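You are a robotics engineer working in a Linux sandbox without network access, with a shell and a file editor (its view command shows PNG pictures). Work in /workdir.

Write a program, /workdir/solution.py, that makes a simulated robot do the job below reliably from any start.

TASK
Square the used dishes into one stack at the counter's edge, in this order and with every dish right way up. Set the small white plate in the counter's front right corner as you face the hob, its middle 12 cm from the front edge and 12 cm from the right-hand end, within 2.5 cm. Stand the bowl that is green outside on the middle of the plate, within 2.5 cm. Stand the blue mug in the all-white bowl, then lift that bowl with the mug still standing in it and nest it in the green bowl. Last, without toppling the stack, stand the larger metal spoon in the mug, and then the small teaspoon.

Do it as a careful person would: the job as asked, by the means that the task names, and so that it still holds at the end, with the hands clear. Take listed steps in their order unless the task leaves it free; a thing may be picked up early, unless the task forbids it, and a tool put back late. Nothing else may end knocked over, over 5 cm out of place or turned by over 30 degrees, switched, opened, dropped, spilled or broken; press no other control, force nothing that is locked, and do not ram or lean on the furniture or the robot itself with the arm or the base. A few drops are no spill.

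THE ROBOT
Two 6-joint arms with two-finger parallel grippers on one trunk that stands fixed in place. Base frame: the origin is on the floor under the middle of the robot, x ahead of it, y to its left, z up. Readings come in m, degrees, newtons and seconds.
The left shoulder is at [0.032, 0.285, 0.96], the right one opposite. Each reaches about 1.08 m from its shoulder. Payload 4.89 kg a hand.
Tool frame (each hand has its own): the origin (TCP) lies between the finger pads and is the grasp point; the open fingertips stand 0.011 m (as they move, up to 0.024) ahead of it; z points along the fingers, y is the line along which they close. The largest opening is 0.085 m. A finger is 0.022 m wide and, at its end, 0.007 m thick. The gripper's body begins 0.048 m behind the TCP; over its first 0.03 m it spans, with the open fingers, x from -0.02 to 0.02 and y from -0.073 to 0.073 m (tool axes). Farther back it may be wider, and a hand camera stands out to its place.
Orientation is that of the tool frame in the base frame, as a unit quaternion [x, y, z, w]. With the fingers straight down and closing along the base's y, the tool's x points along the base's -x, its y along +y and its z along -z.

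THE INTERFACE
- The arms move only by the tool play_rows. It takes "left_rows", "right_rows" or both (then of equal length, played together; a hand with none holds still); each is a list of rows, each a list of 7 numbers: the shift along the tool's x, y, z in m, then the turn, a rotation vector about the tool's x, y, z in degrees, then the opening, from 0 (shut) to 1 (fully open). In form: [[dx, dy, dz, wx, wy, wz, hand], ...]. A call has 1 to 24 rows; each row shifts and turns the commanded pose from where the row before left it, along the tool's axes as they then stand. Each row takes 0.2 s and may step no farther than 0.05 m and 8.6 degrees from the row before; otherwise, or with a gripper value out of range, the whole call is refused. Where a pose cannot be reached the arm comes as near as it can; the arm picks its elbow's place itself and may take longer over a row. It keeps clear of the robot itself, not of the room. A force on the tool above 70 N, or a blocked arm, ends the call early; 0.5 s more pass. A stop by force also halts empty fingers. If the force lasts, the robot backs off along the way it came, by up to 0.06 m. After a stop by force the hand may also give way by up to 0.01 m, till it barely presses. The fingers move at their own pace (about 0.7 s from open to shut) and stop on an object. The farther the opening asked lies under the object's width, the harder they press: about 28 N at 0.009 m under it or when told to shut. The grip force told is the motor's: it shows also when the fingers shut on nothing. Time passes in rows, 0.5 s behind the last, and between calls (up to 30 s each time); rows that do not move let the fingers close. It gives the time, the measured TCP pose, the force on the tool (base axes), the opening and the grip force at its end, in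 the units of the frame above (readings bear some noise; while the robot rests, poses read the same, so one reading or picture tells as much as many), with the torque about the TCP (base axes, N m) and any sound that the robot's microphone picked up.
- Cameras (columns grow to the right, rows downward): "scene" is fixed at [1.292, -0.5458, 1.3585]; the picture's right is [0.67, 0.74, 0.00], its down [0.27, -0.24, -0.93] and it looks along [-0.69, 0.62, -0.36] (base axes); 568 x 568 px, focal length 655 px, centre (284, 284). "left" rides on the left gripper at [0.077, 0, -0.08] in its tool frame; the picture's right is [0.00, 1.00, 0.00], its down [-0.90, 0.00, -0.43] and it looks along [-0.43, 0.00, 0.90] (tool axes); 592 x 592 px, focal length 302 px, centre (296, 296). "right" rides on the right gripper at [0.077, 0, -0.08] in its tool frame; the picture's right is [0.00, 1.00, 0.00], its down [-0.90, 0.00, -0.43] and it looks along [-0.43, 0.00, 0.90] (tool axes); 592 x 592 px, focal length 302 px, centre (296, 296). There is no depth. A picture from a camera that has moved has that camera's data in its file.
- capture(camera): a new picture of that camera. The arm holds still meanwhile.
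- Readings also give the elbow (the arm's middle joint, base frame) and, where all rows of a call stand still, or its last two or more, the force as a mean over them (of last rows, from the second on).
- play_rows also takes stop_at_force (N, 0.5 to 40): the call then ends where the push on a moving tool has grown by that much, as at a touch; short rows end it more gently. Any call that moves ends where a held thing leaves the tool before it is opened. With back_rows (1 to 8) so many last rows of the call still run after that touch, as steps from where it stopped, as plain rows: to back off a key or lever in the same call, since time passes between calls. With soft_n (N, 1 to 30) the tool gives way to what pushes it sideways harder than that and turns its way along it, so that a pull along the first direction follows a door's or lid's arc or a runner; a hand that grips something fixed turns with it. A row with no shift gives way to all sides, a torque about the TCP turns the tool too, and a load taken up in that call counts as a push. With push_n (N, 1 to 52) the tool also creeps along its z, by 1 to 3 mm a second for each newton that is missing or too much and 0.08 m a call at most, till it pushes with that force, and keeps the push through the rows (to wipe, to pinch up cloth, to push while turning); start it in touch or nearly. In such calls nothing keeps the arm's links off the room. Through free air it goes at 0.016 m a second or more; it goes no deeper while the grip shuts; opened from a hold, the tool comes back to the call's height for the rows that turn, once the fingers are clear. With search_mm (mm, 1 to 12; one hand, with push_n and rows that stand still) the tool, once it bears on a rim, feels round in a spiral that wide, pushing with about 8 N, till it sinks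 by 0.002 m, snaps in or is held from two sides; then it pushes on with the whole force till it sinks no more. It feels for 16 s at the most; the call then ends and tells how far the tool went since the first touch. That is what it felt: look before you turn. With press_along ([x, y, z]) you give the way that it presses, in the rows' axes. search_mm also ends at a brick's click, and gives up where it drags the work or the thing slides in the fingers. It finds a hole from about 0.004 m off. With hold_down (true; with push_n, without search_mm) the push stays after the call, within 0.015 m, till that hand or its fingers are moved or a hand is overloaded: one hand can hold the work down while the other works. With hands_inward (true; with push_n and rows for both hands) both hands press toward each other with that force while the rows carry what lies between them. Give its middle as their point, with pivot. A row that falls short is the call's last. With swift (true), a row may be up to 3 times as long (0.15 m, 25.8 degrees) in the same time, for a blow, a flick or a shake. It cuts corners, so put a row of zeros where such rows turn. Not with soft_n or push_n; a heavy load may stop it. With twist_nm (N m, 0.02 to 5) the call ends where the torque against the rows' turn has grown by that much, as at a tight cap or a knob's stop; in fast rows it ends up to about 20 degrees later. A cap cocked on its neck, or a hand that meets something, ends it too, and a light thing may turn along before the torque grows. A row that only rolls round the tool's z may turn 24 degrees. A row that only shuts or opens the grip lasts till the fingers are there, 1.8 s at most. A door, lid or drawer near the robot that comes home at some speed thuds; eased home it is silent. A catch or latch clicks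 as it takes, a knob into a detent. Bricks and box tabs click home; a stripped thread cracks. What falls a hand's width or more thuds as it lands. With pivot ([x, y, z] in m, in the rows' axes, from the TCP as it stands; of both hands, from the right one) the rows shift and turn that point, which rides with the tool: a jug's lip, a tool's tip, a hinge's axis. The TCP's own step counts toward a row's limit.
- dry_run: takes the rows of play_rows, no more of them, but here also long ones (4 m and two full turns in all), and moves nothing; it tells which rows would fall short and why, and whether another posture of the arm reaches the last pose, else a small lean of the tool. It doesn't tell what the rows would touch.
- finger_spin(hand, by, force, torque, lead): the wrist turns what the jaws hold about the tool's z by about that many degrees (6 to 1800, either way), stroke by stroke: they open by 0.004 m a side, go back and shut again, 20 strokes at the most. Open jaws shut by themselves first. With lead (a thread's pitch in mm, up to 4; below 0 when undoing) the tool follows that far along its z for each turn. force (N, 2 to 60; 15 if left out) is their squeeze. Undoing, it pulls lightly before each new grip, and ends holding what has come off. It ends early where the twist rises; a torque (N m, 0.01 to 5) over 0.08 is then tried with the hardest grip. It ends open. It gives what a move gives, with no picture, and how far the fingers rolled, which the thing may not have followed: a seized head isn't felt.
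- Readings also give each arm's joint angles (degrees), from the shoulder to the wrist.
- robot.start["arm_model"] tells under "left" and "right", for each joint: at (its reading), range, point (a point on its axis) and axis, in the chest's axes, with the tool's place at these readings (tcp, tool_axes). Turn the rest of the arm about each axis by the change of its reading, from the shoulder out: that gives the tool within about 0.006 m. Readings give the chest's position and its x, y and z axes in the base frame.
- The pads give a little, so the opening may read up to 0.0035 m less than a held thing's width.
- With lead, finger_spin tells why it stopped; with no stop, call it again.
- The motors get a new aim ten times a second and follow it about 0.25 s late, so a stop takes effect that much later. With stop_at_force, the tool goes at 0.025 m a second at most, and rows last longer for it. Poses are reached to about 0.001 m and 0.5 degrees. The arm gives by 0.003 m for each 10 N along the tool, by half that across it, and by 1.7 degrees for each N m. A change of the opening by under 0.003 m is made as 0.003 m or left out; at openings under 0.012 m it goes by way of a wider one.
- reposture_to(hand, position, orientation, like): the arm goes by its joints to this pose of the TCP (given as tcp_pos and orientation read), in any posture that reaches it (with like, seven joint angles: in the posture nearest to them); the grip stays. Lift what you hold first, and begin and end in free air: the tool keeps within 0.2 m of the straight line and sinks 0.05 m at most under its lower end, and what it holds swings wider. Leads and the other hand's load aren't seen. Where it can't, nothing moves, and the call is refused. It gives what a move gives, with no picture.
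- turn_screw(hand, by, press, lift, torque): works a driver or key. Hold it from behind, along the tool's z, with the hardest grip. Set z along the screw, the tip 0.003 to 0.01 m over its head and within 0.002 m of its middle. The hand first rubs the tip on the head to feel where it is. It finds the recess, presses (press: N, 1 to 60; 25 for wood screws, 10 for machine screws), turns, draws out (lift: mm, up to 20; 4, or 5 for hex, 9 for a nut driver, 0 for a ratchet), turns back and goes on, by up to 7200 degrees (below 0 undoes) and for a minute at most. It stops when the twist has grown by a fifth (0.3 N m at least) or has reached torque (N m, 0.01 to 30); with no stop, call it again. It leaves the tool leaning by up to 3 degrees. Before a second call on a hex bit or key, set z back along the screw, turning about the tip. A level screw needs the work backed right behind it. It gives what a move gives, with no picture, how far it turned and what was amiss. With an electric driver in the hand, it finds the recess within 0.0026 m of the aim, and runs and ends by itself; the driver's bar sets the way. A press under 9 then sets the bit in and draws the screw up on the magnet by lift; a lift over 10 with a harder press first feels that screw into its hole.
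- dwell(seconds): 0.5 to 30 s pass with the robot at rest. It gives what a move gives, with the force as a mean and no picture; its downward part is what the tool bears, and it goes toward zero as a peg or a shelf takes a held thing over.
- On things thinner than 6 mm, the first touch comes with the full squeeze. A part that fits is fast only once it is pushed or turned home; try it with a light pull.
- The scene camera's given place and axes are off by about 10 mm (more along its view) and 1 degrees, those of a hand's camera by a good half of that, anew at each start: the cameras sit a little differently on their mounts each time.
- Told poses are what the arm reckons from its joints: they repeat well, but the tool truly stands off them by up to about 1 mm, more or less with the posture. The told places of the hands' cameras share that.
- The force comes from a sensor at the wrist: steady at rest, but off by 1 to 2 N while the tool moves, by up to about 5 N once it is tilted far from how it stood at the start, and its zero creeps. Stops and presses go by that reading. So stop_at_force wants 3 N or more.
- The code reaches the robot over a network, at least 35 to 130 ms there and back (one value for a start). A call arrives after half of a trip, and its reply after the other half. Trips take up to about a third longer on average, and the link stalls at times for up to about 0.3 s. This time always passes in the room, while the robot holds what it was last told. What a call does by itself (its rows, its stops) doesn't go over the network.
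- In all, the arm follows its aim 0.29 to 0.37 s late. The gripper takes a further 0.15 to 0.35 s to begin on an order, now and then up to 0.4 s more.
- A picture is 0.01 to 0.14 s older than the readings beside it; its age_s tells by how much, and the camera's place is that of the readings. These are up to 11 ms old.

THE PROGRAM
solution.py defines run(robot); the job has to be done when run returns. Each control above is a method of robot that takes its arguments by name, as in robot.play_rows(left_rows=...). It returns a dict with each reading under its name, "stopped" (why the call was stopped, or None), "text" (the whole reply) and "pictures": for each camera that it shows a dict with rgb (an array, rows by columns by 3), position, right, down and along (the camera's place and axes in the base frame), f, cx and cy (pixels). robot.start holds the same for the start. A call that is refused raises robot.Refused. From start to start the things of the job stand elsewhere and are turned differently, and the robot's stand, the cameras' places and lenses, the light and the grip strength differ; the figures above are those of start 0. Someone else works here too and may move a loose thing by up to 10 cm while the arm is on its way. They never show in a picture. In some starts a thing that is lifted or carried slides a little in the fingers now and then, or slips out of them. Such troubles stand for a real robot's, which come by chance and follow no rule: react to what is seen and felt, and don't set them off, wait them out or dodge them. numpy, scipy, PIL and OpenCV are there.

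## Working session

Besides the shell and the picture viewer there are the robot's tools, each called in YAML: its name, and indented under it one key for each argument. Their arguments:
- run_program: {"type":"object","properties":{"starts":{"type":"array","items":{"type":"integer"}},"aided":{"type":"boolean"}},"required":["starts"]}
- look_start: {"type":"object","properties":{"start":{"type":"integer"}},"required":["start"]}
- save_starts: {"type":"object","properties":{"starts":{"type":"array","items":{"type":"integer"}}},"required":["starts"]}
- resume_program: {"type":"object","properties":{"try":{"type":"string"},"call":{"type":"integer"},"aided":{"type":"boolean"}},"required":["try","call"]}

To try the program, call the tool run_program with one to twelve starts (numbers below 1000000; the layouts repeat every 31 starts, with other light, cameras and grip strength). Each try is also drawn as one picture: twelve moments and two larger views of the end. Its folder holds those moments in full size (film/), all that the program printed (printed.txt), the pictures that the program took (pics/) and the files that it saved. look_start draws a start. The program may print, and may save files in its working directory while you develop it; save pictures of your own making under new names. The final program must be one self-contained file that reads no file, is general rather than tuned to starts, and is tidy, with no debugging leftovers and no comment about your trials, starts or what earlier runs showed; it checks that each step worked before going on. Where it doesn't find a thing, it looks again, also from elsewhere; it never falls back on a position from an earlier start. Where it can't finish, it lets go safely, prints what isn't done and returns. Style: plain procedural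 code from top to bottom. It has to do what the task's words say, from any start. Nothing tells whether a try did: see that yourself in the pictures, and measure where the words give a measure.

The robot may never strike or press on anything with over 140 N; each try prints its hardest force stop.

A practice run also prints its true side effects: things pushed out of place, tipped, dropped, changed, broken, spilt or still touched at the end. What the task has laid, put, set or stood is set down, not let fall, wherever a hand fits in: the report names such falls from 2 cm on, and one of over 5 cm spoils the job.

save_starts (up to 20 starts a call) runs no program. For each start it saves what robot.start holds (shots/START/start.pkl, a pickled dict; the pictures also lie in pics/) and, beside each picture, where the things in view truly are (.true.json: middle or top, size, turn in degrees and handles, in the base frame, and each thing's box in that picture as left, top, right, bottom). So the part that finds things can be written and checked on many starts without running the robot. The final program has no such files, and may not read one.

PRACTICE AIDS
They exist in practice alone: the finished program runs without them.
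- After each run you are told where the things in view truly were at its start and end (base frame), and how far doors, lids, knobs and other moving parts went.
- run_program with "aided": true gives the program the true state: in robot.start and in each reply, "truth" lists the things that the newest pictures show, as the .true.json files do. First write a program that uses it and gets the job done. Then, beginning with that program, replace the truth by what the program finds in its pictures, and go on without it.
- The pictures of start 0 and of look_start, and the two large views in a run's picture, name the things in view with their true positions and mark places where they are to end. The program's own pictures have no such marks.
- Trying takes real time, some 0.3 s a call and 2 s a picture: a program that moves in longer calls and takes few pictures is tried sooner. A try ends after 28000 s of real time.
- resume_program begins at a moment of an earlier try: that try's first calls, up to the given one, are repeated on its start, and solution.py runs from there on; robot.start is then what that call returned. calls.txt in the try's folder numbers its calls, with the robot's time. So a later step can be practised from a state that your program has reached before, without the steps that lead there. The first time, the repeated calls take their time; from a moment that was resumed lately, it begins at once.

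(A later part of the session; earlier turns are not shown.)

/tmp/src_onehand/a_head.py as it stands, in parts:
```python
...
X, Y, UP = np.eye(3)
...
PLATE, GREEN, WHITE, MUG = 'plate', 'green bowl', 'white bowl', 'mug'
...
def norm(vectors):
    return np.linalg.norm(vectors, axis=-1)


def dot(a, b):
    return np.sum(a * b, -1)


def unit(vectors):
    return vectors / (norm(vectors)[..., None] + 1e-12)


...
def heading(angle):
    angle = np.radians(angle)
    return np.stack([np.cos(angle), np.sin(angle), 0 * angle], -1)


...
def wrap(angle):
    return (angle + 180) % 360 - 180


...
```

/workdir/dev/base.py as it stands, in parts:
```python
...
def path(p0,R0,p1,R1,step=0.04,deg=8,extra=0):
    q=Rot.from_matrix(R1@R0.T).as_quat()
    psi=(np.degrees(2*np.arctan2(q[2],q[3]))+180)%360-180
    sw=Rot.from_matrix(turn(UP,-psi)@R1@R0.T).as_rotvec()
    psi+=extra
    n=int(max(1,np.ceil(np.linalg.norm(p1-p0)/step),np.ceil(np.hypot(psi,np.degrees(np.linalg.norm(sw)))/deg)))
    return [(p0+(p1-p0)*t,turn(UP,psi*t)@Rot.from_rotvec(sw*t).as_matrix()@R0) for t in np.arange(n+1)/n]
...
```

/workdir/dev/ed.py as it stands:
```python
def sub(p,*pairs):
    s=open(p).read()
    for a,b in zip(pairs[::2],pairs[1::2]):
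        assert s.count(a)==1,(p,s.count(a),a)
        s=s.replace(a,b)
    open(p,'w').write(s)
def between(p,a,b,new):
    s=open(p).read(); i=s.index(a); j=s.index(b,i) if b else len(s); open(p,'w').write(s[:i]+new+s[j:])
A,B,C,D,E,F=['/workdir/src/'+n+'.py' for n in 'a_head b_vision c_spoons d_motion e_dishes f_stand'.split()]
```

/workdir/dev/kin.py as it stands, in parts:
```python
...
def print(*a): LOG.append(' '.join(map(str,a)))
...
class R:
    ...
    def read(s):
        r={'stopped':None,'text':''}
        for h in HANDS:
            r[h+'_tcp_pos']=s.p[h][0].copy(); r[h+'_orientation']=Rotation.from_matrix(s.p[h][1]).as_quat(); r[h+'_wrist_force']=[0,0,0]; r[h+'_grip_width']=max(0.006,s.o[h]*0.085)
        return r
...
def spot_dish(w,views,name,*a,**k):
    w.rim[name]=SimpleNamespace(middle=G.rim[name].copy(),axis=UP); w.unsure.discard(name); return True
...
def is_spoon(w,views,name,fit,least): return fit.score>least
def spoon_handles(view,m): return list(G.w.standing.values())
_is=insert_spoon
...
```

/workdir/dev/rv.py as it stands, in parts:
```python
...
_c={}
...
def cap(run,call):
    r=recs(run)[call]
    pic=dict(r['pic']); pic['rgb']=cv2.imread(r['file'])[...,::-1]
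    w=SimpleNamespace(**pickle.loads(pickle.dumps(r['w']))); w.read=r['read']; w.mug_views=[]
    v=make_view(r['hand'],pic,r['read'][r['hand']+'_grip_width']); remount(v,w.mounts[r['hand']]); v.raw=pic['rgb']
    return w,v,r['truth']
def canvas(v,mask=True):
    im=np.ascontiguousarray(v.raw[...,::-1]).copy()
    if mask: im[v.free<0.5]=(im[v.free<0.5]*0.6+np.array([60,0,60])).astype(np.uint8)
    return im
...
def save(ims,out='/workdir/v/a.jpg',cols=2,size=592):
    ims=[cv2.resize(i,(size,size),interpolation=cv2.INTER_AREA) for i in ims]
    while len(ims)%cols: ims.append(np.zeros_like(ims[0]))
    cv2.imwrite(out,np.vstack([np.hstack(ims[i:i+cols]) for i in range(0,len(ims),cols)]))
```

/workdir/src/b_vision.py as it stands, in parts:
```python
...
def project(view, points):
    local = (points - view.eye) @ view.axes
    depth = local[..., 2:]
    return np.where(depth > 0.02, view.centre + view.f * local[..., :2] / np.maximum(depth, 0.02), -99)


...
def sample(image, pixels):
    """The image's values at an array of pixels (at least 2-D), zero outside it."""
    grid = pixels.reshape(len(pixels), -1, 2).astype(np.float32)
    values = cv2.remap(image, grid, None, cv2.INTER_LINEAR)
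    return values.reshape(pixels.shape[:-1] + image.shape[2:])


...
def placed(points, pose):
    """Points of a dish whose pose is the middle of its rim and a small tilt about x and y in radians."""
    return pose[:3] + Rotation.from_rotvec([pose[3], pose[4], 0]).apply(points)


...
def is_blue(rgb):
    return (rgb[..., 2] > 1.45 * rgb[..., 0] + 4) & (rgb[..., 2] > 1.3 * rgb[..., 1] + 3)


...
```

run_program:
  starts: [73,74,75,76,77,78,79,80,81]
  aided: true

```text
start 73: the program ran to its end; ended at 355 s after 142 calls; force stops 0; side effects: none; picture: runs/036_start73/film.png
truly, at the start (base frame, m): side plate middle [0.51, -0.167, 0.92], turned 86.0 degrees; counter front strip top [0.535, 0.65, 0.91], turned -90.0 degrees; scrap bowl middle [0.7, 0.09, 0.944], turned -90.0 degrees; mug middle [0.701, -0.317, 0.957], turned -101.0 degrees; cereal bowl middle [0.491, 0.108, 0.944], turned 19.0 degrees; spoon middle [0.575, 0.545, 0.919], turned -138.0 degrees; teaspoon middle [0.507, 0.309, 0.917], turned 80.0 degrees; front right knob middle [0.71, 0.35, 0.93], turned to 0.0 degrees (shut 0.0, open 240.0); back right knob middle [0.71, 0.46, 0.93], turned to 0.0 degrees (shut 0.0, open 240.0)
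truly, at the end (base frame, m): side plate middle [0.525, -0.319, 0.92], turned 86.0 degrees; counter front strip top [0.535, 0.65, 0.91], turned -90.0 degrees; scrap bowl middle [0.524, -0.319, 0.95], turned -90.0 degrees; mug middle [0.512, -0.322, 1.001], turned -163.0 degrees; cereal bowl middle [0.523, -0.316, 0.975], turned 20.0 degrees; spoon middle [0.518, -0.346, 1.034], turned 83.0 degrees; teaspoon middle [0.549, -0.345, 1.024], turned 109.0 degrees; oven mode dial middle [0.393, 0.82, 0.816], turned to 0.0 degrees (shut 0.0, open 270.0); back left knob middle [0.71, 0.84, 0.93], turned to 0.0 degrees (shut 0.0, open 240.0)
truly, parts that move: front right knob turns from 0 (shut) to 240 (open) degrees: 0 at the start, 0 to 0 on the way, 0 at the end; back right knob turns from 0 (shut) to 240 (open) degrees: 0 at the start, 0 to 0 on the way, 0 at the end; oven mode dial turns from 0 (shut) to 270 (open) degrees: 0 at the start, 0 to 0 on the way, 0 at the end; back left knob turns from 0 (shut) to 240 (open) degrees: 0 at the start, 0 to 0 on the way, 0 at the end; top utensil unit drawer slides from 0 (shut) to 475 (open) mm: 0 at the start, 0 to 0 on the way, 0 at the end; oven temperature dial turns from 0 (shut) to 260 (open) degrees: 0 at the start, 0 to 0 on the way, 0 at the end; warming knob turns from 0 (shut) to 240 (open) degrees: 0 at the start, 0 to 0 on the way, 0 at the end; store cupboard door turns from 0 (shut) to 108 (open) degrees: 0 at the start, 0 to 0 on the way, 0 at the end
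The stack stands in the corner with both spoons in the mug.

start 74: the program ran to its end; ended at 348 s after 143 calls; force stops 0; side effects: none; picture: runs/036_start74/film.png
truly, at the start (base frame, m): side plate middle [0.51, -0.055, 0.92], turned -6.0 degrees; counter front strip top [0.535, 0.75, 0.91], turned -90.0 degrees; scrap bowl middle [0.698, 0.25, 0.944], turned -108.0 degrees; mug middle [0.795, -0.247, 0.957], turned -46.0 degrees; cereal bowl middle [0.495, 0.179, 0.944], turned -90.0 degrees; spoon middle [0.508, 0.573, 0.919], turned -131.0 degrees; teaspoon middle [0.535, 0.39, 0.917], turned -90.0 degrees; front right knob middle [0.71, 0.45, 0.93], turned to 0.0 degrees (shut 0.0, open 240.0)
truly, at the end (base frame, m): side plate middle [0.523, -0.226, 0.92], turned -5.0 degrees; counter front strip top [0.535, 0.75, 0.91], turned -90.0 degrees; scrap bowl middle [0.523, -0.223, 0.95], turned -106.0 degrees; mug middle [0.535, -0.227, 1.001], turned -13.0 degrees; cereal bowl middle [0.523, -0.223, 0.975], turned -90.0 degrees; spoon middle [0.544, -0.231, 1.037], turned 168.0 degrees; teaspoon middle [0.524, -0.256, 1.028], turned 98.0 degrees; warming knob middle [0.71, 0.75, 0.93], turned to 0.0 degrees (shut 0.0, open 240.0)
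truly, parts that move: front right knob turns from 0 (shut) to 240 (open) degrees: 0 at the start, 0 to 0 on the way, 0 at the end; oven temperature dial turns from 0 (shut) to 260 (open) degrees: 0 at the start, 0 to 0 on the way, 0 at the end; warming knob turns from 0 (shut) to 240 (open) degrees: 0 at the start, 0 to 0 on the way, 0 at the end; top utensil unit drawer slides from 0 (shut) to 475 (open) mm: 0 at the start, 0 to 0 on the way, 0 at the end; back right knob turns from 0 (shut) to 240 (open) degrees: 0 at the start, 0 to 0 on the way, 0 at the end; second utensil unit drawer slides from 0 (shut) to 475 (open) mm: 0 at the start, 0 to 0 on the way, 0 at the end; back left knob turns from 0 (shut) to 240 (open) degrees: 0 at the start, 0 to 0 on the way, 0 at the end
The stack stands in the corner with both spoons in the mug.

start 75: the program ran to its end; ended at 382 s after 156 calls; force stops 0; side effects: none; picture: runs/036_start75/film.png
truly, at the start (base frame, m): side plate middle [0.557, -0.142, 0.92], turned -175.0 degrees; counter front strip top [0.535, 0.7, 0.91], turned -90.0 degrees; scrap bowl middle [0.7, 0.14, 0.944], turned -90.0 degrees; mug middle [0.839, -0.358, 0.957], turned -159.0 degrees; cereal bowl middle [0.494, 0.155, 0.944], turned -36.0 degrees; spoon middle [0.548, 0.533, 0.919], turned 49.0 degrees; teaspoon middle [0.472, 0.374, 0.917], turned 158.0 degrees; front right knob middle [0.71, 0.4, 0.93], turned to 0.0 degrees (shut 0.0, open 240.0); back right knob middle [0.71, 0.51, 0.93], turned to 0.0 degrees (shut 0.0, open 240.0)
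truly, at the end (base frame, m): side plate middle [0.522, -0.278, 0.92], turned -173.0 degrees; counter front strip top [0.535, 0.7, 0.91], turned -90.0 degrees; scrap bowl middle [0.522, -0.275, 0.95], turned -90.0 degrees; mug middle [0.51, -0.283, 1.0], turned -152.0 degrees; cereal bowl middle [0.521, -0.275, 0.975], turned -32.0 degrees; spoon middle [0.521, -0.302, 1.035], turned 85.0 degrees; teaspoon middle [0.554, -0.294, 1.025], turned 145.0 degrees
truly, parts that move: front right knob turns from 0 (shut) to 240 (open) degrees: 0 at the start, 0 to 0 on the way, 0 at the end; back right knob turns from 0 (shut) to 240 (open) degrees: 0 at the start, 0 to 0 on the way, 0 at the end; oven temperature dial turns from 0 (shut) to 260 (open) degrees: 0 at the start, 0 to 0 on the way, 0 at the end; warming knob turns from 0 (shut) to 240 (open) degrees: 0 at the start, 0 to 0 on the way, 0 at the end; back left knob turns from 0 (shut) to 240 (open) degrees: 0 at the start, 0 to 0 on the way, 0 at the end
Trouble: the green bowl slipped out of the fingers.
The stack stands in the corner with both spoons in the mug.

start 76: the program ran to its end; ended at 425 s after 168 calls; force stops 0; side effects: none; picture: runs/036_start76/film.png
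truly, at the start (base frame, m): side plate middle [0.529, -0.004, 0.92], turned 95.0 degrees; counter front strip top [0.585, 0.75, 0.91], turned -90.0 degrees; scrap bowl middle [0.767, 0.261, 0.944], turned 92.0 degrees; mug middle [0.764, -0.293, 0.957], turned -86.0 degrees; cereal bowl middle [0.518, 0.211, 0.944], turned -78.0 degrees; spoon middle [0.561, 0.646, 0.919], turned 138.0 degrees; teaspoon middle [0.5, 0.492, 0.917], turned 166.0 degrees
truly, at the end (base frame, m): side plate middle [0.571, -0.223, 0.92], turned 96.0 degrees; counter front strip top [0.585, 0.75, 0.91], turned -90.0 degrees; scrap bowl middle [0.574, -0.225, 0.95], turned 92.0 degrees; mug middle [0.586, -0.23, 1.001], turned -34.0 degrees; cereal bowl middle [0.574, -0.225, 0.975], turned -79.0 degrees; spoon middle [0.603, -0.219, 1.035], turned 168.0 degrees; teaspoon middle [0.598, -0.229, 1.028], turned -146.0 degrees; oven mode dial middle [0.443, 0.92, 0.816], turned to 0.0 degrees (shut 0.0, open 270.0)
truly, parts that move: oven mode dial turns from 0 (shut) to 270 (open) degrees: 0 at the start, 0 to 0 on the way, 0 at the end; oven temperature dial turns from 0 (shut) to 260 (open) degrees: 0 at the start, 0 to 0 on the way, 0 at the end; front right knob turns from 0 (shut) to 240 (open) degrees: 0 at the start, 0 to 0 on the way, 0 at the end; back right knob turns from 0 (shut) to 240 (open) degrees: 0 at the start, 0 to 0 on the way, 0 at the end; warming knob turns from 0 (shut) to 240 (open) degrees: 0 at the start, 0 to 0 on the way, 0 at the end; store cupboard door turns from 0 (shut) to 108 (open) degrees: 0 at the start, 0 to 0 on the way, 0 at the end; top utensil unit drawer slides from 0 (shut) to 475 (open) mm: 0 at the start, 0 to 0 on the way, 0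 at the end; second utensil unit drawer slides from 0 (shut) to 475 (open) mm: 0 at the start, 0 to 0 on the way, 0 at the end
Trouble: the teaspoon is not seen in the mug.
The teaspoon went into the mug and is not on the counter: the other spoon hides its handle.
The stack stands in the corner with both spoons in the mug.

start 77: the program ran to its end; ended at 420 s after 174 calls; force stops 0; side effects: none; picture: runs/036_start77/film.png
truly, at the start (base frame, m): side plate middle [0.523, -0.052, 0.92], turned 2.0 degrees; counter front strip top [0.535, 0.7, 0.91], turned -90.0 degrees; scrap bowl middle [0.685, 0.208, 0.944], turned -3.0 degrees; mug middle [0.696, -0.231, 0.957], turned 178.0 degrees; cereal bowl middle [0.515, 0.2, 0.944], turned -90.0 degrees; spoon middle [0.536, 0.603, 0.919], turned -116.0 degrees; teaspoon middle [0.508, 0.337, 0.917], turned 9.0 degrees; front right knob middle [0.71, 0.4, 0.93], turned to 0.0 degrees (shut 0.0, open 240.0); back right knob middle [0.71, 0.51, 0.93], turned to 0.0 degrees (shut 0.0, open 240.0)
truly, at the end (base frame, m): side plate middle [0.522, -0.276, 0.92], turned 1.0 degrees; counter front strip top [0.535, 0.7, 0.91], turned -90.0 degrees; scrap bowl middle [0.521, -0.275, 0.95], turned -2.0 degrees; mug middle [0.509, -0.276, 1.001], turned 176.0 degrees; cereal bowl middle [0.522, -0.276, 0.975], turned -90.0 degrees; spoon middle [0.507, -0.293, 1.038], turned 49.0 degrees; teaspoon middle [0.535, -0.306, 1.03], turned 112.0 degrees
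truly, parts that move: front right knob turns from 0 (shut) to 240 (open) degrees: 0 at the start, 0 to 0 on the way, 0 at the end; back right knob turns from 0 (shut) to 240 (open) degrees: 0 at the start, 0 to 0 on the way, 0 at the end; oven temperature dial turns from 0 (shut) to 260 (open) degrees: 0 at the start, 0 to 0 on the way, 0 at the end; warming knob turns from 0 (shut) to 240 (open) degrees: 0 at the start, 0 to 0 on the way, 0 at the end; back left knob turns from 0 (shut) to 240 (open) degrees: 0 at the start, 0 to 0 on the way, 0 at the end; front left knob turns from 0 (shut) to 240 (open) degrees: 0 at the start, 0 to 0 on the way, 0 at the end; oven door turns from 0 (shut) to 88 (open) degrees: -0 at the start, -0 to -0 on the way, -0 at the end
Trouble: something is in the way of the plate.
Trouble: the teaspoon is not seen in the mug.
The teaspoon went into the mug and is not on the counter: the other spoon hides its handle.
The stack stands in the corner with both spoons in the mug.

start 78: the program ran to its end; ended at 377 s after 150 calls; force stops 0; side effects: none; picture: runs/036_start78/film.png
truly, at the start (base frame, m): side plate middle [0.502, -0.098, 0.92], turned 79.0 degrees; counter front strip top [0.535, 0.7, 0.91], turned -90.0 degrees; scrap bowl middle [0.691, 0.177, 0.944], turned -94.0 degrees; mug middle [0.722, -0.235, 0.957], turned 164.0 degrees; cereal bowl middle [0.515, 0.2, 0.944], turned -90.0 degrees; spoon middle [0.632, 0.497, 0.919], turned -67.0 degrees; teaspoon middle [0.524, 0.308, 0.917], turned 5.0 degrees
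truly, at the end (base frame, m): side plate middle [0.525, -0.276, 0.92], turned 79.0 degrees; scrap bowl middle [0.524, -0.276, 0.95], turned -95.0 degrees; mug middle [0.511, -0.274, 1.0], turned 170.0 degrees; cereal bowl middle [0.524, -0.275, 0.975], turned -89.0 degrees; spoon middle [0.519, -0.301, 1.034], turned 71.0 degrees; teaspoon middle [0.554, -0.298, 1.025], turned 173.0 degrees
truly, parts that move: front right knob turns from 0 (shut) to 240 (open) degrees: 0 at the start, 0 to 0 on the way, 0 at the end; top utensil unit drawer slides from 0 (shut) to 475 (open) mm: 0 at the start, 0 to 0 on the way, 0 at the end; back right knob turns from 0 (shut) to 240 (open) degrees: 0 at the start, 0 to 0 on the way, 0 at the end; oven temperature dial turns from 0 (shut) to 260 (open) degrees: 0 at the start, 0 to 0 on the way, 0 at the end; warming knob turns from 0 (shut) to 240 (open) degrees: 0 at the start, 0 to 0 on the way, 0 at the end; store cupboard door turns from 0 (shut) to 108 (open) degrees: 0 at the start, 0 to 0 on the way, 0 at the end; second utensil unit drawer slides from 0 (shut) to 475 (open) mm: 0 at the start, 0 to 0 on the way, 0 at the end; back left knob turns from 0 (shut) to 240 (open) degrees: 0 at the start, 0 to 0 on the way, 0 at the end
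The stack stands in the corner with both spoons in the mug.

start 79: the program ran to its end; ended at 356 s after 146 calls; force stops 0; side effects: none; picture: runs/036_start79/film.png
truly, at the start (base frame, m): side plate middle [0.531, -0.062, 0.92], turned 97.0 degrees; counter front strip top [0.535, 0.7, 0.91], turned -90.0 degrees; scrap bowl middle [0.687, 0.169, 0.944], turned 90.0 degrees; mug middle [0.911, -0.291, 0.957], turned -17.0 degrees; cereal bowl middle [0.515, 0.2, 0.944], turned -90.0 degrees; spoon middle [0.455, 0.477, 0.919], turned -84.0 degrees; teaspoon middle [0.645, 0.458, 0.917], turned 88.0 degrees
truly, at the end (base frame, m): side plate middle [0.518, -0.273, 0.92], turned 98.0 degrees; counter front strip top [0.535, 0.7, 0.91], turned -90.0 degrees; scrap bowl middle [0.519, -0.272, 0.95], turned 88.0 degrees; mug middle [0.53, -0.279, 1.001], turned -26.0 degrees; cereal bowl middle [0.519, -0.271, 0.975], turned -88.0 degrees; spoon middle [0.535, -0.287, 1.036], turned 138.0 degrees; teaspoon middle [0.506, -0.304, 1.026], turned 58.0 degrees
truly, parts that move: front right knob turns from 0 (shut) to 240 (open) degrees: 0 at the start, 0 to 0 on the way, 0 at the end; top utensil unit drawer slides from 0 (shut) to 475 (open) mm: 0 at the start, 0 to 0 on the way, 0 at the end; back right knob turns from 0 (shut) to 240 (open) degrees: 0 at the start, 0 to 0 on the way, 0 at the end; oven temperature dial turns from 0 (shut) to 260 (open) degrees: 0 at the start, 0 to 0 on the way, 0 at the end; warming knob turns from 0 (shut) to 240 (open) degrees: 0 at the start, 0 to 0 on the way, 0 at the end; back left knob turns from 0 (shut) to 240 (open) degrees: 0 at the start, 0 to 0 on the way, 0 at the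 end
The stack stands in the corner with both spoons in the mug.

start 80: the program ran to its end; ended at 478 s after 201 calls; force stops 0; side effects: none; picture: runs/036_start80/film.png
truly, at the start (base frame, m): side plate middle [0.535, -0.02, 0.92], turned -90.0 degrees; counter front strip top [0.535, 0.7, 0.91], turned -90.0 degrees; scrap bowl middle [0.7, 0.14, 0.944], turned -90.0 degrees; mug middle [0.841, -0.325, 0.957], turned -39.0 degrees; cereal bowl middle [0.515, 0.2, 0.944], turned -90.0 degrees; spoon middle [0.568, 0.504, 0.919], turned 36.0 degrees; teaspoon middle [0.415, 0.459, 0.917], turned 92.0 degrees
truly, at the end (base frame, m): side plate middle [0.521, -0.273, 0.92], turned -90.0 degrees; counter front strip top [0.535, 0.7, 0.91], turned -90.0 degrees; scrap bowl middle [0.521, -0.274, 0.95], turned -89.0 degrees; mug middle [0.533, -0.277, 1.002], turned -12.0 degrees; cereal bowl middle [0.522, -0.271, 0.975], turned -88.0 degrees; spoon middle [0.54, -0.292, 1.037], turned 139.0 degrees; teaspoon middle [0.513, -0.309, 1.024], turned 75.0 degrees
truly, parts that move: front right knob turns from 0 (shut) to 240 (open) degrees: 0 at the start, 0 to 0 on the way, 0 at the end; top utensil unit drawer slides from 0 (shut) to 475 (open) mm: 0 at the start, 0 to 0 on the way, 0 at the end; back right knob turns from 0 (shut) to 240 (open) degrees: 0 at the start, 0 to 0 on the way, 0 at the end; oven temperature dial turns from 0 (shut) to 260 (open) degrees: 0 at the start, 0 to 0 on the way, 0 at the end; warming knob turns from 0 (shut) to 240 (open) degrees: 0 at the start, 0 to 0 on the way, 0 at the end; back left knob turns from 0 (shut) to 240 (open) degrees: 0 at the start, 0 to 0 on the way, 0 at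 the end; oven mode dial turns from 0 (shut) to 270 (open) degrees: 0 at the start, 0 to 0 on the way, 0 at the end
Trouble: the large spoon slipped out of the fingers.
Trouble: the large spoon slipped out of the fingers.
Trouble: the teaspoon is not seen in the mug.
The teaspoon went into the mug and is not on the counter: the other spoon hides its handle.
The stack stands in the corner with both spoons in the mug.

start 81: the program ran to its end; ended at 400 s after 157 calls; force stops 0; side effects: none; picture: runs/036_start81/film.png
truly, at the start (base frame, m): side plate middle [0.535, -0.02, 0.92], turned -90.0 degrees; counter front strip top [0.535, 0.7, 0.91], turned -90.0 degrees; scrap bowl middle [0.7, 0.14, 0.944], turned -90.0 degrees; mug middle [0.732, -0.332, 0.957], turned 176.0 degrees; cereal bowl middle [0.515, 0.2, 0.944], turned -90.0 degrees; spoon middle [0.449, 0.582, 0.919], turned -83.0 degrees; teaspoon middle [0.655, 0.522, 0.917], turned 78.0 degrees
truly, at the end (base frame, m): side plate middle [0.523, -0.277, 0.92], turned -91.0 degrees; counter front strip top [0.535, 0.7, 0.91], turned -90.0 degrees; scrap bowl middle [0.523, -0.276, 0.95], turned -90.0 degrees; mug middle [0.511, -0.275, 1.001], turned 174.0 degrees; cereal bowl middle [0.525, -0.275, 0.975], turned -90.0 degrees; spoon middle [0.522, -0.302, 1.035], turned 73.0 degrees; teaspoon middle [0.555, -0.298, 1.025], turned 170.0 degrees
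truly, parts that move: front right knob turns from 0 (shut) to 240 (open) degrees: 0 at the start, 0 to 0 on the way, 0 at the end; top utensil unit drawer slides from 0 (shut) to 475 (open) mm: 0 at the start, 0 to 0 on the way, 0 at the end; back right knob turns from 0 (shut) to 240 (open) degrees: 0 at the start, 0 to 0 on the way, 0 at the end; oven temperature dial turns from 0 (shut) to 260 (open) degrees: 0 at the start, 0 to 0 on the way, 0 at the end; warming knob turns from 0 (shut) to 240 (open) degrees: 0 at the start, 0 to 0 on the way, 0 at the end; oven mode dial turns from 0 (shut) to 270 (open) degrees: 0 at the start, 0 to 0 on the way, 0 at the end; back left knob turns from 0 (shut) to 240 (open) degrees: 0 at the start, 0 to 0 on the way, 0 at the end; oven door turns from 0 (shut) to 88 (open) degrees: -0 at the start, -0 to -0 on the way, -0 at the end
Trouble: something is in the way of the plate.
The stack stands in the corner with both spoons in the mug.
```

```bash
cd /workdir && for r in runs/035_start67 runs/036_start76 runs/036_start77 runs/036_start80; do echo == $r; grep "handles\|PLAN upright" $r/log.txt | cut -c1-150; done; cat dev/rv.py; grep -n "PRINT" -B8 runs/036_start81/log.txt | head -30 | cut -c1-200
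```

```text
== runs/035_start67
[104] PLAN upright -20
[116] handles [339] T(yaw 165 tilt 54) T(yaw -84 tilt 0) T(yaw 29 tilt 2)
[135] PLAN upright -80
[147] handles [351] T(yaw 161 tilt 52) T(yaw 99 tilt 79) T(yaw 31 tilt 3)
[149] handles [352] T(yaw 161 tilt 52) T(yaw 99 tilt 79) T(yaw 31 tilt 3)
[151] handles [352] T(yaw 161 tilt 52) T(yaw 99 tilt 79) T(yaw 31 tilt 3)
== runs/036_start76
[107] PLAN upright -40
[119] handles [355] T(yaw 167 tilt 55) T(yaw 166 tilt 0) T(yaw -34 tilt 10)
[132] PLAN upright -60
[144] handles [357] T(yaw 168 tilt 55) T(yaw -146 tilt 90) T(yaw -34 tilt 10)
[146] handles [355] T(yaw 168 tilt 55) T(yaw -146 tilt 90) T(yaw -34 tilt 10)
[148] handles [339] T(yaw 168 tilt 55) T(yaw -146 tilt 90) T(yaw -34 tilt 10)
== runs/036_start77
[111] PLAN upright -120
[123] handles [222] T(yaw 47 tilt 61) T(yaw 9 tilt 0) T(yaw 178 tilt 7)
[138] PLAN upright -80
[149] handles [217] T(yaw 49 tilt 58) T(yaw 112 tilt 83) T(yaw 176 tilt 3)
[151] handles [217] T(yaw 49 tilt 58) T(yaw 112 tilt 83) T(yaw 176 tilt 3)
[153] handles [216] T(yaw 49 tilt 58) T(yaw 112 tilt 83) T(yaw 176 tilt 3)
== runs/036_start80
[110] PLAN upright -20
[125] PLAN upright -20
[140] PLAN upright -20
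[152] handles [325] T(yaw 142 tilt 54) T(yaw 92 tilt 0) T(yaw -16 tilt 5)
[165] PLAN upright -90
[177] handles [328] T(yaw 139 tilt 56) T(yaw 75 tilt 75) T(yaw -12 tilt 10)
[179] handles [330] T(yaw 139 tilt 56) T(yaw 75 tilt 75) T(yaw -12 tilt 10)
[181] handles [341] T(yaw 139 tilt 56) T(yaw 75 tilt 75) T(yaw -12 tilt 10)
"""usage: helper to load captures of a run"""
import glob,pickle,sys,os,cv2,numpy as np
from types import SimpleNamespace
src=''.join(open(f).read() for f in sorted(glob.glob('/workdir/src/*.py')))
exec(src)
np.set_printoptions(precision=1,suppress=True,linewidth=200)
NAMES={PLATE:'side plate',GREEN:'scrap bowl',WHITE:'cereal bowl',MUG:'mug',SPOON:'spoon',TEASPOON:'teaspoon'}
_c={}
def recs(run):
    if run not in _c:
        d=glob.glob(f'/workdir/runs/{run}*')[0]
        R=pickle.load(open(d+'/rec.pkl','rb'))
        fs=sorted(f for f in glob.glob(d+'/pics/*.png') if not os.path.basename(f).startswith('000_'))
        for r,f in zip(R[::-1],fs[::-1]): r['file']=f
        _c[run]={r['call']:r for r in R}
    return _c[run]
def cap(run,call):
    r=recs(run)[call]
    pic=dict(r['pic']); pic['rgb']=cv2.imread(r['file'])[...,::-1]
    w=SimpleNamespace(**pickle.loads(pickle.dumps(r['w']))); w.read=r['read']; w.mug_views=[]
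    v=make_view(r['hand'],pic,r['read'][r['hand']+'_grip_width']); remount(v,w.mounts[r['hand']]); v.raw=pic['rgb']
    return w,v,r['truth']
def canvas(v,mask=True):
    im=np.ascontiguousarray(v.raw[...,::-1]).copy()
    if mask: im[v.free<0.5]=(im[v.free<0.5]*0.6+np.array([60,0,60])).astype(np.uint8)
    return im
def dots(im,px,col=(0,0,255),r=1):
    for p in px.reshape(-1,2):
        if np.all(np.abs(p)<3000): cv2.circle(im,(int(round(p[0])),int(round(p[1]))),r,col,-1)
def draw_rim(im,v,rim,name,col=(0,0,255)):
    P=np.r_[rim.middle,np.cross(UP,rim.axis)[:2]]; dots(im,project(v,placed(white_outline(v,name,P),P)),col)
def save(ims,out='/workdir/v/a.jpg',cols=2,size=592):
    ims=[cv2.resize(i,(size,size),interpolation=cv2.INTER_AREA) for i in ims]
    while len(ims)%cols: ims.append(np.zeros_like(ims[0]))
    cv2.imwrite(out,np.vstack([np.hstack(ims[i:i+cols]) for i in range(0,len(ims),cols)]))
2-[23] corner (array([ 402. , -398. ,  911.1]), np.float64(0.0))
3-[23] spot mug True sup [1.0] [ 750.2 -333.6 1006.1] tilt 0.9 err[-0.8 -0.3  1.6] T(yaw 176 tilt 0) handle 180
4-[23] spot green bowl True sup [0.89, 0.85] [700.5 138.9 979.1] tilt 0.5 err[ 0.5 -1.1  1.1] T(yaw -90 tilt 0) 
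5-[23] spot white bowl True sup [0.93] [516.2 198.9 979.1] tilt 2.4 err[ 1.2 -1.1  1.1] T(yaw -90 tilt 0) 
6-[23] spot plate True sup [0.94] [535.1 -20.8 931.1] tilt 0.3 err[ 0.1 -0.8  1.1] T(yaw -90 tilt 0) 
7-[23] PLAN plate [('right', -80, -170)] spin 0 handle 180
8-[25] spot plate True sup [1.0] [534.9 -20.5 931.1] tilt 0.2 err[-0.1 -0.5  1.1] T(yaw -90 tilt 0) 
9-[26]    . right n15 [0.5613, -0.1635, 0.9411] F [-0.9, -0.6, 6.6] w 0.0155 gf 0.0 in row 15 (right hand): TOUCH; the
10:[26] PRINT Trouble: something is in the way of the plate.
--
135-[148]    . left n13 [0.5444, -0.2789, 1.1085] F [-0.6, -1.5, 2.1] w 0.0076 gf 41.4 
136-[149]    . left n22 [0.5421, -0.2843, 1.0546] F [-0.1, -1.7, 2.4] w 0.0076 gf 41.6 in row 21 (left hand): TOUCH; the 
137-[150]    . left n3 [0.5418, -0.2843, 1.055] F [-1.9, -1.9, 3.1] w 0.0189 gf 0.1 
138-[155] MOVED teaspoon [ 547. -294. 1142.] -> [ 555. -298. 1025.] tilt 80
139-[155] spot mug True sup [0.94] [ 534.  -277.8 1050.6] tilt 5.7 err[ 4.1 -0.8  2.1] T(yaw 174 tilt 5) handle 176
140-[155] handles [251, 319] T(yaw 73 tilt 57) T(yaw 170 tilt 80) T(yaw 174 tilt 5)
141-[155] spot white bowl False sup [0.0] [ 524.8 -275.5 1010.1] tilt 0.5 err[-0.2 -0.5  1.1] T(yaw -90 tilt 0) 
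142-[155] spot plate False sup [0.0] [ 523.5 -276.9  931.1] tilt 0.5 err[0.5 0.1 1.1] T(yaw -91 tilt 0) 
143:[157] PRINT The stack stands in the corner with both spoons in the mug.
```

```bash
cd /workdir && cat > /tmp/h.py <<'E'
exec(open('/workdir/dev/rv.py').read())
ims=[]
for run,calls in (('035_start67',(147,149,151)),('036_start76',(144,146,148)),('036_start77',(149,151,153)),('036_start80',(177,179,181))):
    for c in calls:
        w,v,T=cap(run,c)
        im=canvas(v,False); p=project(v,w.rim[MUG].middle).astype(int)
        r=85; ims.append(cv2.resize(im[p[1]-r:p[1]+r,p[0]-r:p[0]+r],(340,340),interpolation=cv2.INTER_CUBIC))
save(ims,cols=3,size=340)
E
python3 /tmp/h.py
```

```text
(no output)
```

View /workdir/v/a.jpg

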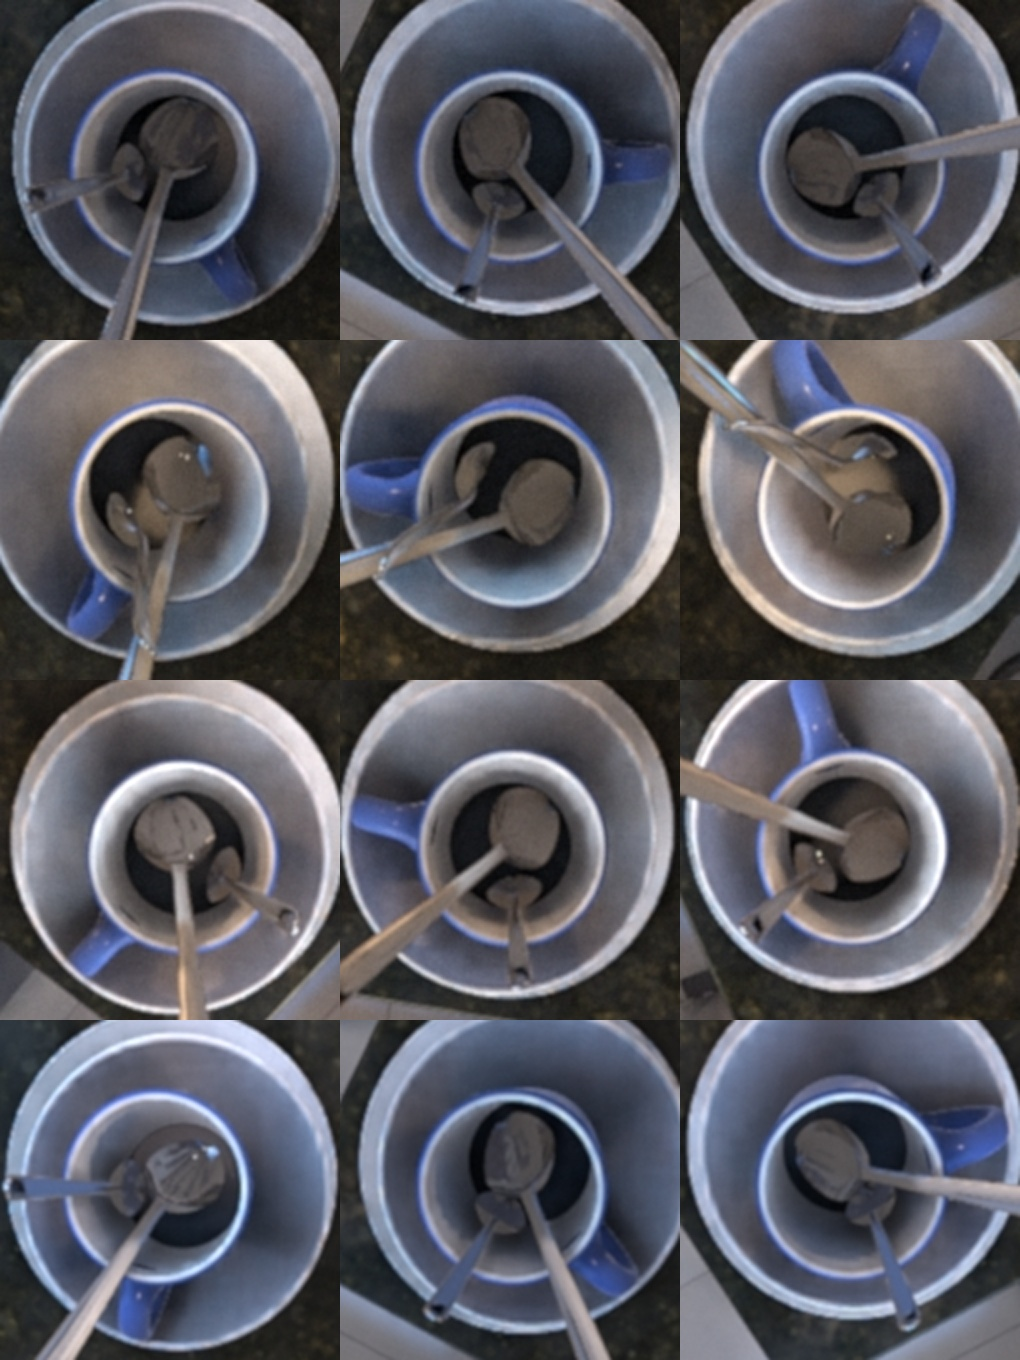

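```bash
cd /workdir && cat > dev/hs.py <<'E'
"""collect the recorded spoon checks"""
exec(open('/workdir/dev/rv.py').read())
import re
out=[]
for d in sorted(glob.glob('/workdir/runs/0[2-3]*_start*')):
    run=os.path.basename(d)
    if not os.path.exists(d+'/rec.pkl') or not os.path.exists(d+'/log.txt'): continue
    for m in re.finditer(r'^\[(\d+)\] handles',open(d+'/log.txt').read(),re.M):
        c=int(m.group(1))
        try:
            w,v,T=cap(run,c)
            if not spot_dish(w,[v],MUG,span=0.04): continue
        except Exception as e: print(run,c,repr(e)); continue
        mouth=w.rim[MUG].middle
        n=sum(1 for s in ('spoon','teaspoon') if s in T and T[s]['centre'][2]>1.0 and norm((np.array(T[s]['centre'])-mouth)[:2])<0.05)
        p=project(v,mouth).astype(int)
        for a in ('rgb','free','white','grey','raw'):
            x=getattr(v,a); setattr(v,a,np.ascontiguousarray(x[max(p[1]-130,0):p[1]+130,max(p[0]-130,0):p[0]+130]))
        v.centre=v.centre-[max(p[0]-130,0),max(p[1]-130,0)]
        out.append((run,c,n,v,w.rim[MUG]))
    _c.clear()
pickle.dump(out,open('/workdir/dev/hs.pkl','wb')); print(len(out),np.bincount([o[2] for o in out]))
E
timeout 560 python3 dev/hs.py
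```

```text
165 [ 3 70 92]
```

```bash
cd /workdir && cat > dev/ht.py <<'E'
exec(open('/workdir/dev/rv.py').read())
D=pickle.load(open('/workdir/dev/hs.pkl','rb'))
def breaks(view,mug):
    angles=np.arange(360)
    radii=np.linspace(0.031,0.043,13)
    pts=placed((radii[None,:,None]*heading(angles)[:,None]).reshape(-1,3),np.r_[mug.middle,np.cross(UP,mug.axis)[:2]]).reshape(360,-1,3)
    prof=sample(view.white,project(view,pts))
    d=np.diff(prof,axis=1)
    ref=np.median([np.roll(d,s,0) for s in list(range(-26,-9,2))+list(range(10,27,2))],axis=0)
    like=(d*ref).sum(1)/(ref*ref).sum(1)
    return np.mean([np.roll(like,s) for s in (-2,-1,0,1,2)],0)
rows=[]
for run,c,n,v,mug in D:
    f=spoon_handles(v,mug.middle)
    b=breaks(v,mug); s=b.copy(); L=[]
    for k in range(3):
        a=s.argmin(); L.append((int(a),round(float(s[a]),2))); s[np.abs(wrap(np.arange(360)-a))<24]=9
    rows.append((n,len(f),L[0][1],L[1][1],L[2][1]))
    if len(f)!=n or (n<3 and L[n][1]<0.55) or (n and L[n-1][1]>0.35): print(run,c,n,[int(x) for x in f],L)
R=np.array(rows)
for n in (1,2):
    r=R[R[:,0]==n]; print(n,len(r),'line ok',(r[:,1]==n).sum(),'true',np.sort(r[:,1+n])[-14:]*100,'false',np.sort(r[:,2+n])[:8]*100)
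E
python3 dev/ht.py
```

```text
020_start8 115 0 [] [(61, -0.82), (142, 0.87), (174, 0.88)]
020_start8 117 0 [] [(71, -0.71), (274, 0.73), (159, 0.83)]
020_start8 119 0 [] [(60, -0.44), (23, 0.86), (185, 0.86)]
020_start8 177 1 [296] [(61, -0.84), (303, 0.01), (239, 0.82)]
023_start10 138 2 [331] [(332, -0.01), (267, 0.02), (230, 0.85)]
023_start8 136 2 [238] [(231, -0.14), (19, 0.16), (43, 0.78)]
026_start17 194 2 [6] [(353, -0.11), (315, 0.77), (94, 0.79)]
026_start17 196 2 [7, 342] [(353, -0.1), (315, 0.81), (179, 0.89)]
027_start14 144 2 [344] [(337, 0.0), (260, 0.01), (46, 0.85)]
027_start14 146 2 [345] [(257, -0.02), (340, 0.0), (224, 0.86)]
027_start15 122 1 [281] [(276, -0.04), (151, 0.04), (38, 0.1)]
027_start15 152 2 [227, 282] [(139, -1.52), (25, -1.05), (282, -0.05)]
028_start18 154 2 [9] [(6, -0.04), (95, 0.83), (335, 0.84)]
028_start18 156 2 [10] [(6, -0.08), (302, 0.78), (219, 0.87)]
028_start18 158 2 [17] [(6, -0.06), (284, 0.75), (185, 0.85)]
029_start31 143 2 [336] [(269, -0.0), (333, 0.01), (45, 0.82)]
029_start31 145 2 [337] [(330, -0.01), (268, -0.0), (226, 0.71)]
030_start38 159 2 [323] [(320, -0.01), (246, 0.12), (160, 0.85)]
030_start38 161 2 [316] [(322, -0.0), (247, 0.01), (146, 0.82)]
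030_start43 137 2 [351] [(357, -0.03), (296, -0.01), (134, 0.88)]
033_start42 194 2 [243] [(235, -0.32), (317, 0.0), (146, 0.77)]
033_start42 196 2 [232] [(241, -0.12), (317, -0.01), (342, 0.81)]
033_start42 198 2 [242] [(317, -0.04), (238, -0.02), (172, 0.86)]
033_start45 147 2 [349] [(335, -0.14), (20, 0.81), (100, 0.87)]
033_start45 149 2 [343] [(339, -0.13), (21, 0.81), (102, 0.86)]
033_start45 151 2 [346] [(334, -0.2), (189, 0.8), (298, 0.82)]
034_start42 156 2 [265] [(273, -0.03), (328, -0.01), (200, 0.73)]
034_start63 137 2 [290] [(352, 0.01), (291, 0.01), (221, 0.77)]
035_start67 147 2 [351] [(347, -0.04), (280, -0.01), (16, 0.84)]
035_start67 149 2 [352] [(280, -0.02), (347, 0.02), (47, 0.82)]
035_start67 151 2 [352] [(343, -0.02), (279, 0.0), (218, 0.79)]
035_start72 141 2 [15] [(9, 0.01), (328, 0.77), (142, 0.9)]
035_start72 143 2 [19, 355] [(11, -0.02), (306, 0.86), (251, 0.86)]
036_start76 144 2 [357] [(344, -0.0), (52, 0.84), (274, 0.87)]
036_start76 146 2 [355] [(344, -0.06), (310, 0.71), (22, 0.8)]
036_start76 148 2 [339] [(346, -0.15), (296, 0.52), (190, 0.85)]
036_start77 149 2 [217] [(225, -0.01), (281, 0.12), (184, 0.7)]
036_start77 151 2 [217] [(223, -0.02), (283, 0.03), (185, 0.57)]
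036_start77 153 2 [216] [(224, -0.08), (285, -0.01), (187, 0.75)]
036_start80 177 2 [328] [(332, -0.01), (268, 0.0), (38, 0.82)]
036_start80 179 2 [330] [(333, -0.02), (268, 0.0), (131, 0.76)]
036_start80 181 2 [341] [(333, -0.0), (268, 0.01), (119, 0.81)]
1 70 line ok 70 true [-0.  0.  0. -0. -0.  0.  0. -0.  1.  1.  2.  2.  2.  5.] false [ 1.  4. 60. 62. 66. 69. 72. 72.]
2 92 line ok 58 true [16. 52. 71. 75. 77. 77. 78. 80. 81. 81. 81. 83. 84. 86.] false [-5. 57. 64. 66. 68. 68. 70. 70.]
```

```bash
cd /workdir && cat > dev/ht.py <<'E'
exec(open('/workdir/dev/rv.py').read())
D=pickle.load(open('/workdir/dev/hs.pkl','rb'))
def breaks(view,mug,eps):
    angles=np.arange(360)
    radii=np.linspace(0.031,0.043,13)
    pts=placed((radii[None,:,None]*heading(angles)[:,None]).reshape(-1,3),np.r_[mug.middle,np.cross(UP,mug.axis)[:2]]).reshape(360,-1,3)
    prof=sample(view.white,project(view,pts))
    d=np.diff(prof,axis=1)
    ref=np.median([np.roll(d,s,0) for s in list(range(-36,-9,2))+list(range(10,37,2))],axis=0)
    like=((d*ref).sum(1)+eps)/((ref*ref).sum(1)+eps)
    return like,(ref*ref).sum(1)
ims=[]
W={0:[],1:[],2:[]}
for run,c,n,v,mug in D:
    b,e=breaks(v,mug,0.003)
    low=b<0.4
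    st=np.nonzero(low&~np.roll(low,1))[0]
    runs=[]
    for s in st:
        k=0
        while low[(s+k)%360]: k+=1
        runs.append((int(s+k//2)%360,k,round(float(e[(s+k//2)%360]),2)))
    W[n].append(low.sum())
    if len(runs)!=n: print(run,c,n,runs,'emin %.3f'%e.min())
    if (run,c) in (('020_start8',115),('020_start8',177),('027_start15',122),('027_start15',152)):
        im=canvas(v,False); ims.append(im[45:215,45:215])
for n in W: print(n,np.sort(W[n]))
save(ims,cols=4,size=300)
E
python3 dev/ht.py
```

```text
020_start8 115 0 [(67, 21, 0.26)] emin 0.180
020_start8 117 0 [(67, 20, 0.36)] emin 0.117
020_start8 119 0 [(67, 20, 0.29)] emin 0.164
020_start8 177 1 [(67, 21, 0.3), (301, 13, 0.24)] emin 0.170
026_start17 194 2 [(354, 21, 0.28)] emin 0.189
026_start17 196 2 [(355, 22, 0.26)] emin 0.163
027_start15 122 1 [(33, 29, 0.05), (156, 31, 0.07), (277, 11, 0.35)] emin 0.028
027_start15 152 2 [(22, 45, 0.07), (140, 36, 0.07), (227, 10, 0.19), (282, 10, 0.35)] emin 0.037
028_start18 154 2 [(9, 19, 0.22)] emin 0.169
028_start18 156 2 [(9, 20, 0.17)] emin 0.125
028_start18 158 2 [(10, 20, 0.3)] emin 0.112
033_start45 147 2 [(339, 19, 0.2)] emin 0.118
033_start45 149 2 [(340, 16, 0.21)] emin 0.120
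033_start45 151 2 [(339, 16, 0.26)] emin 0.173
035_start66 155 2 [(9, 1, 0.17), (306, 12, 0.21), (1, 14, 0.17)] emin 0.033
035_start72 141 2 [(7, 19, 0.27)] emin 0.170
035_start72 143 2 [(8, 23, 0.29)] emin 0.181
036_start76 144 2 [(348, 22, 0.12)] emin 0.098
036_start76 146 2 [(346, 21, 0.13)] emin 0.082
036_start76 148 2 [(347, 18, 0.2)] emin 0.102
0 [20 20 21]
1 [11 12 12 12 12 12 12 12 12 12 13 13 13 13 13 13 13 13 13 13 13 13 13 13 13 13 13 13 13 13 13 13 13 13 14 14 14 14 14 14 14 14 14 14 14 14 14 14 14 14 14 14 14 14 14 14 15 15 15 15 15 15 15 15 15 15
 15 16 34 71]
2 [ 16  16  18  18  19  19  19  20  20  21  21  22  22  22  22  22  23  23  23  23  23  23  23  23  23  23  24  24  24  24  24  24  24  24  24  24  24  24  24  24  24  25  25  25  25  25  25  25  25
  25  25  25  25  25  25  25  26  26  26  26  26  26  26  26  26  26  26  26  26  26  26  26  26  27  27  27  27  27  27  27  27  27  27  27  27  28  28  28  28  29  29 101]
```

View /workdir/v/a.jpg

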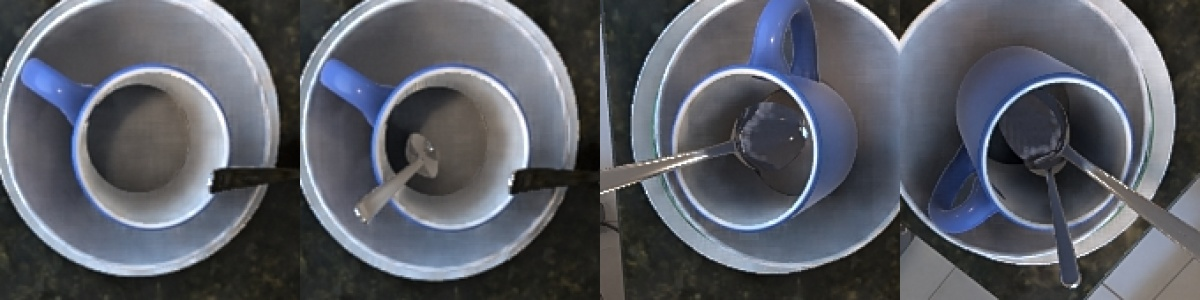

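```bash
cd /workdir && cat > dev/ht.py <<'E'
exec(open('/workdir/dev/rv.py').read())
D=pickle.load(open('/workdir/dev/hs.pkl','rb'))
def breaks(view,mouth):
    pts=mouth+np.linspace(0.03,0.044,15)[:,None]*heading(np.arange(360))[:,None]
    d=np.diff(sample(view.white,project(view,pts)),axis=1)
    ref=np.median([np.roll(d,s,0) for s in range(-36,37,3)],axis=0)
    return (dot(d,ref)+0.003)/(dot(ref,ref)+0.003)
def lines(view,mouth):
    angle, skew, lean = np.array(list(itertools.product(range(360), range(-45, 46, 3), (35, 15)))).T
    shaft = np.tan(np.radians(lean))[:, None] * heading(angle + skew) + UP
    rise = np.linspace(-0.033, np.where(lean > 25, 0.02, 0.045), 30, axis=1)
    pixels = project(view, mouth + 0.032 * heading(angle)[:, None] + rise[..., None] * shaft[:, None])
    along = unit(pixels[:, -1:] - pixels[:, :1])
    slope = sample(np.dstack(np.gradient(view.grey)[::-1]), pixels)
    edge = np.abs(dot(slope, along[..., ::-1] * [1, -1])) - 2 * np.abs(dot(slope, along))
    score = (np.clip(edge / 0.03, 0, 1) * ~is_blue(sample(view.rgb, pixels))).mean(1)
    return score.reshape(360,-1).max(1)
T=[];F=[]
for run,c,n,v,mug in D:
    b=breaks(v,mug.middle); l=lines(v,mug.middle)
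    lm=np.max([np.roll(l,s) for s in range(-10,11)],0)
    b=np.mean([np.roll(b,s) for s in range(-3,4)],0)
    s=b.copy(); L=[]
    while s.min()<0.35:
        a=s.argmin(); L.append((int(a),round(float(s[a]),2),round(float(lm[a]),2))); s[np.abs(wrap(np.arange(360)-a))<24]=9
    if len(L)!=n: print(run,c,n,L)
    else: T+=[x[2] for x in L]
print(np.sort(T)[:30]*100)
E
python3 dev/ht.py
```

```text
020_start8 115 0 [(62, -0.73, 0.35)]
020_start8 117 0 [(71, -0.6, 0.66)]
020_start8 119 0 [(61, -0.28, 0.36)]
020_start8 177 1 [(62, -0.73, 0.36), (303, 0.04, 0.96)]
026_start17 194 2 [(352, -0.07, 0.64)]
026_start17 196 2 [(353, -0.07, 0.8)]
027_start15 152 2 [(138, -0.91, 0.47), (18, -0.22, 0.44), (282, -0.03, 0.97), (226, 0.0, 0.99)]
028_start18 154 2 [(7, 0.0, 0.87)]
028_start18 156 2 [(7, -0.03, 0.79)]
028_start18 158 2 [(7, -0.02, 0.77)]
033_start45 147 2 [(335, -0.09, 0.8)]
033_start45 149 2 [(339, -0.11, 0.92)]
033_start45 151 2 [(335, -0.17, 0.88)]
035_start72 141 2 [(8, 0.03, 0.88)]
035_start72 143 2 [(11, -0.0, 1.0)]
036_start76 144 2 [(346, 0.07, 0.98)]
036_start76 146 2 [(344, 0.03, 0.95)]
036_start76 148 2 [(347, -0.14, 0.91)]
[50. 50. 54. 54. 55. 56. 56. 58. 60. 60. 62. 63. 64. 64. 64. 65. 65. 67. 67. 67. 67. 68. 68. 69. 69. 70. 71. 71. 71. 71.]
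```

```bash
cd /workdir && python3 - <<'E'
exec(open('/workdir/dev/ed.py').read())
s=open(C).read()
i=s.index('def spoon_handles')
s=s[:i]+'''def straight_edges(view, mouth):
    """For each degree round the mug, how clearly a straight edge leads over its rim and down into it."""
    angle, skew, lean = np.array(list(itertools.product(range(360), range(-45, 46, 3), (35, 15)))).T
    shaft = np.tan(np.radians(lean))[:, None] * heading(angle + skew) + UP
    rise = np.linspace(-0.033, np.where(lean > 25, 0.02, 0.045), 30, axis=1)
    pixels = project(view, mouth + 0.032 * heading(angle)[:, None] + rise[..., None] * shaft[:, None])
    along = unit(pixels[:, -1:] - pixels[:, :1])
    slope = sample(np.dstack(np.gradient(view.grey)[::-1]), pixels)
    edge = np.abs(dot(slope, along[..., ::-1] * [1, -1])) - 2 * np.abs(dot(slope, along))
    score = (np.clip(edge / 0.03, 0, 1) * ~is_blue(sample(view.rgb, pixels))).mean(1)
    return score.reshape(360, -1).max(1)


def spoon_handles(view, mouth):
    """The headings of the spoons' handles in a picture from above the mug.

    A handle breaks the ring of the rim and has a straight edge. A wide break is two handles side by side.
    """
    angles, straight = np.arange(360), straight_edges(view, mouth)
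    across = mouth + np.linspace(0.03, 0.044, 15)[:, None] * heading(angles)[:, None]
    steps = np.diff(sample(view.white, project(view, across)), axis=1)
    usual = np.median([np.roll(steps, shift, 0) for shift in range(-36, 37, 3)], axis=0)
    whole = np.mean([np.roll((dot(steps, usual) + 0.003) / (dot(usual, usual) + 0.003), shift)
                     for shift in range(-3, 4)], axis=0)
    found = []
    while whole.min() < 0.35:
        off = np.abs(wrap(angles - whole.argmin()))
        if whole.min() > -0.4 and straight[off <= 10].max() > 0.48:
            found += [whole.argmin()] * (2 if np.sum(whole[off < 24] < 0.4) > 17 else 1)
        whole[off < 24] = 1
    return found


'''
open(C,'w').write(s)
E
cat > dev/ht.py <<'E'
exec(open('/workdir/dev/rv.py').read())
D=pickle.load(open('/workdir/dev/hs.pkl','rb'))
for run,c,n,v,mug in D:
    f=spoon_handles(v,mug.middle)
    if len(f)!=n: print(run,c,n,[int(x) for x in f])
E
python3 dev/ht.py
```

```text
028_start18 154 2 [7]
031_start39 190 2 [312]
033_start45 149 2 [339]
033_start45 151 2 [335]
035_start72 141 2 [8]
036_start76 148 2 [347]
```

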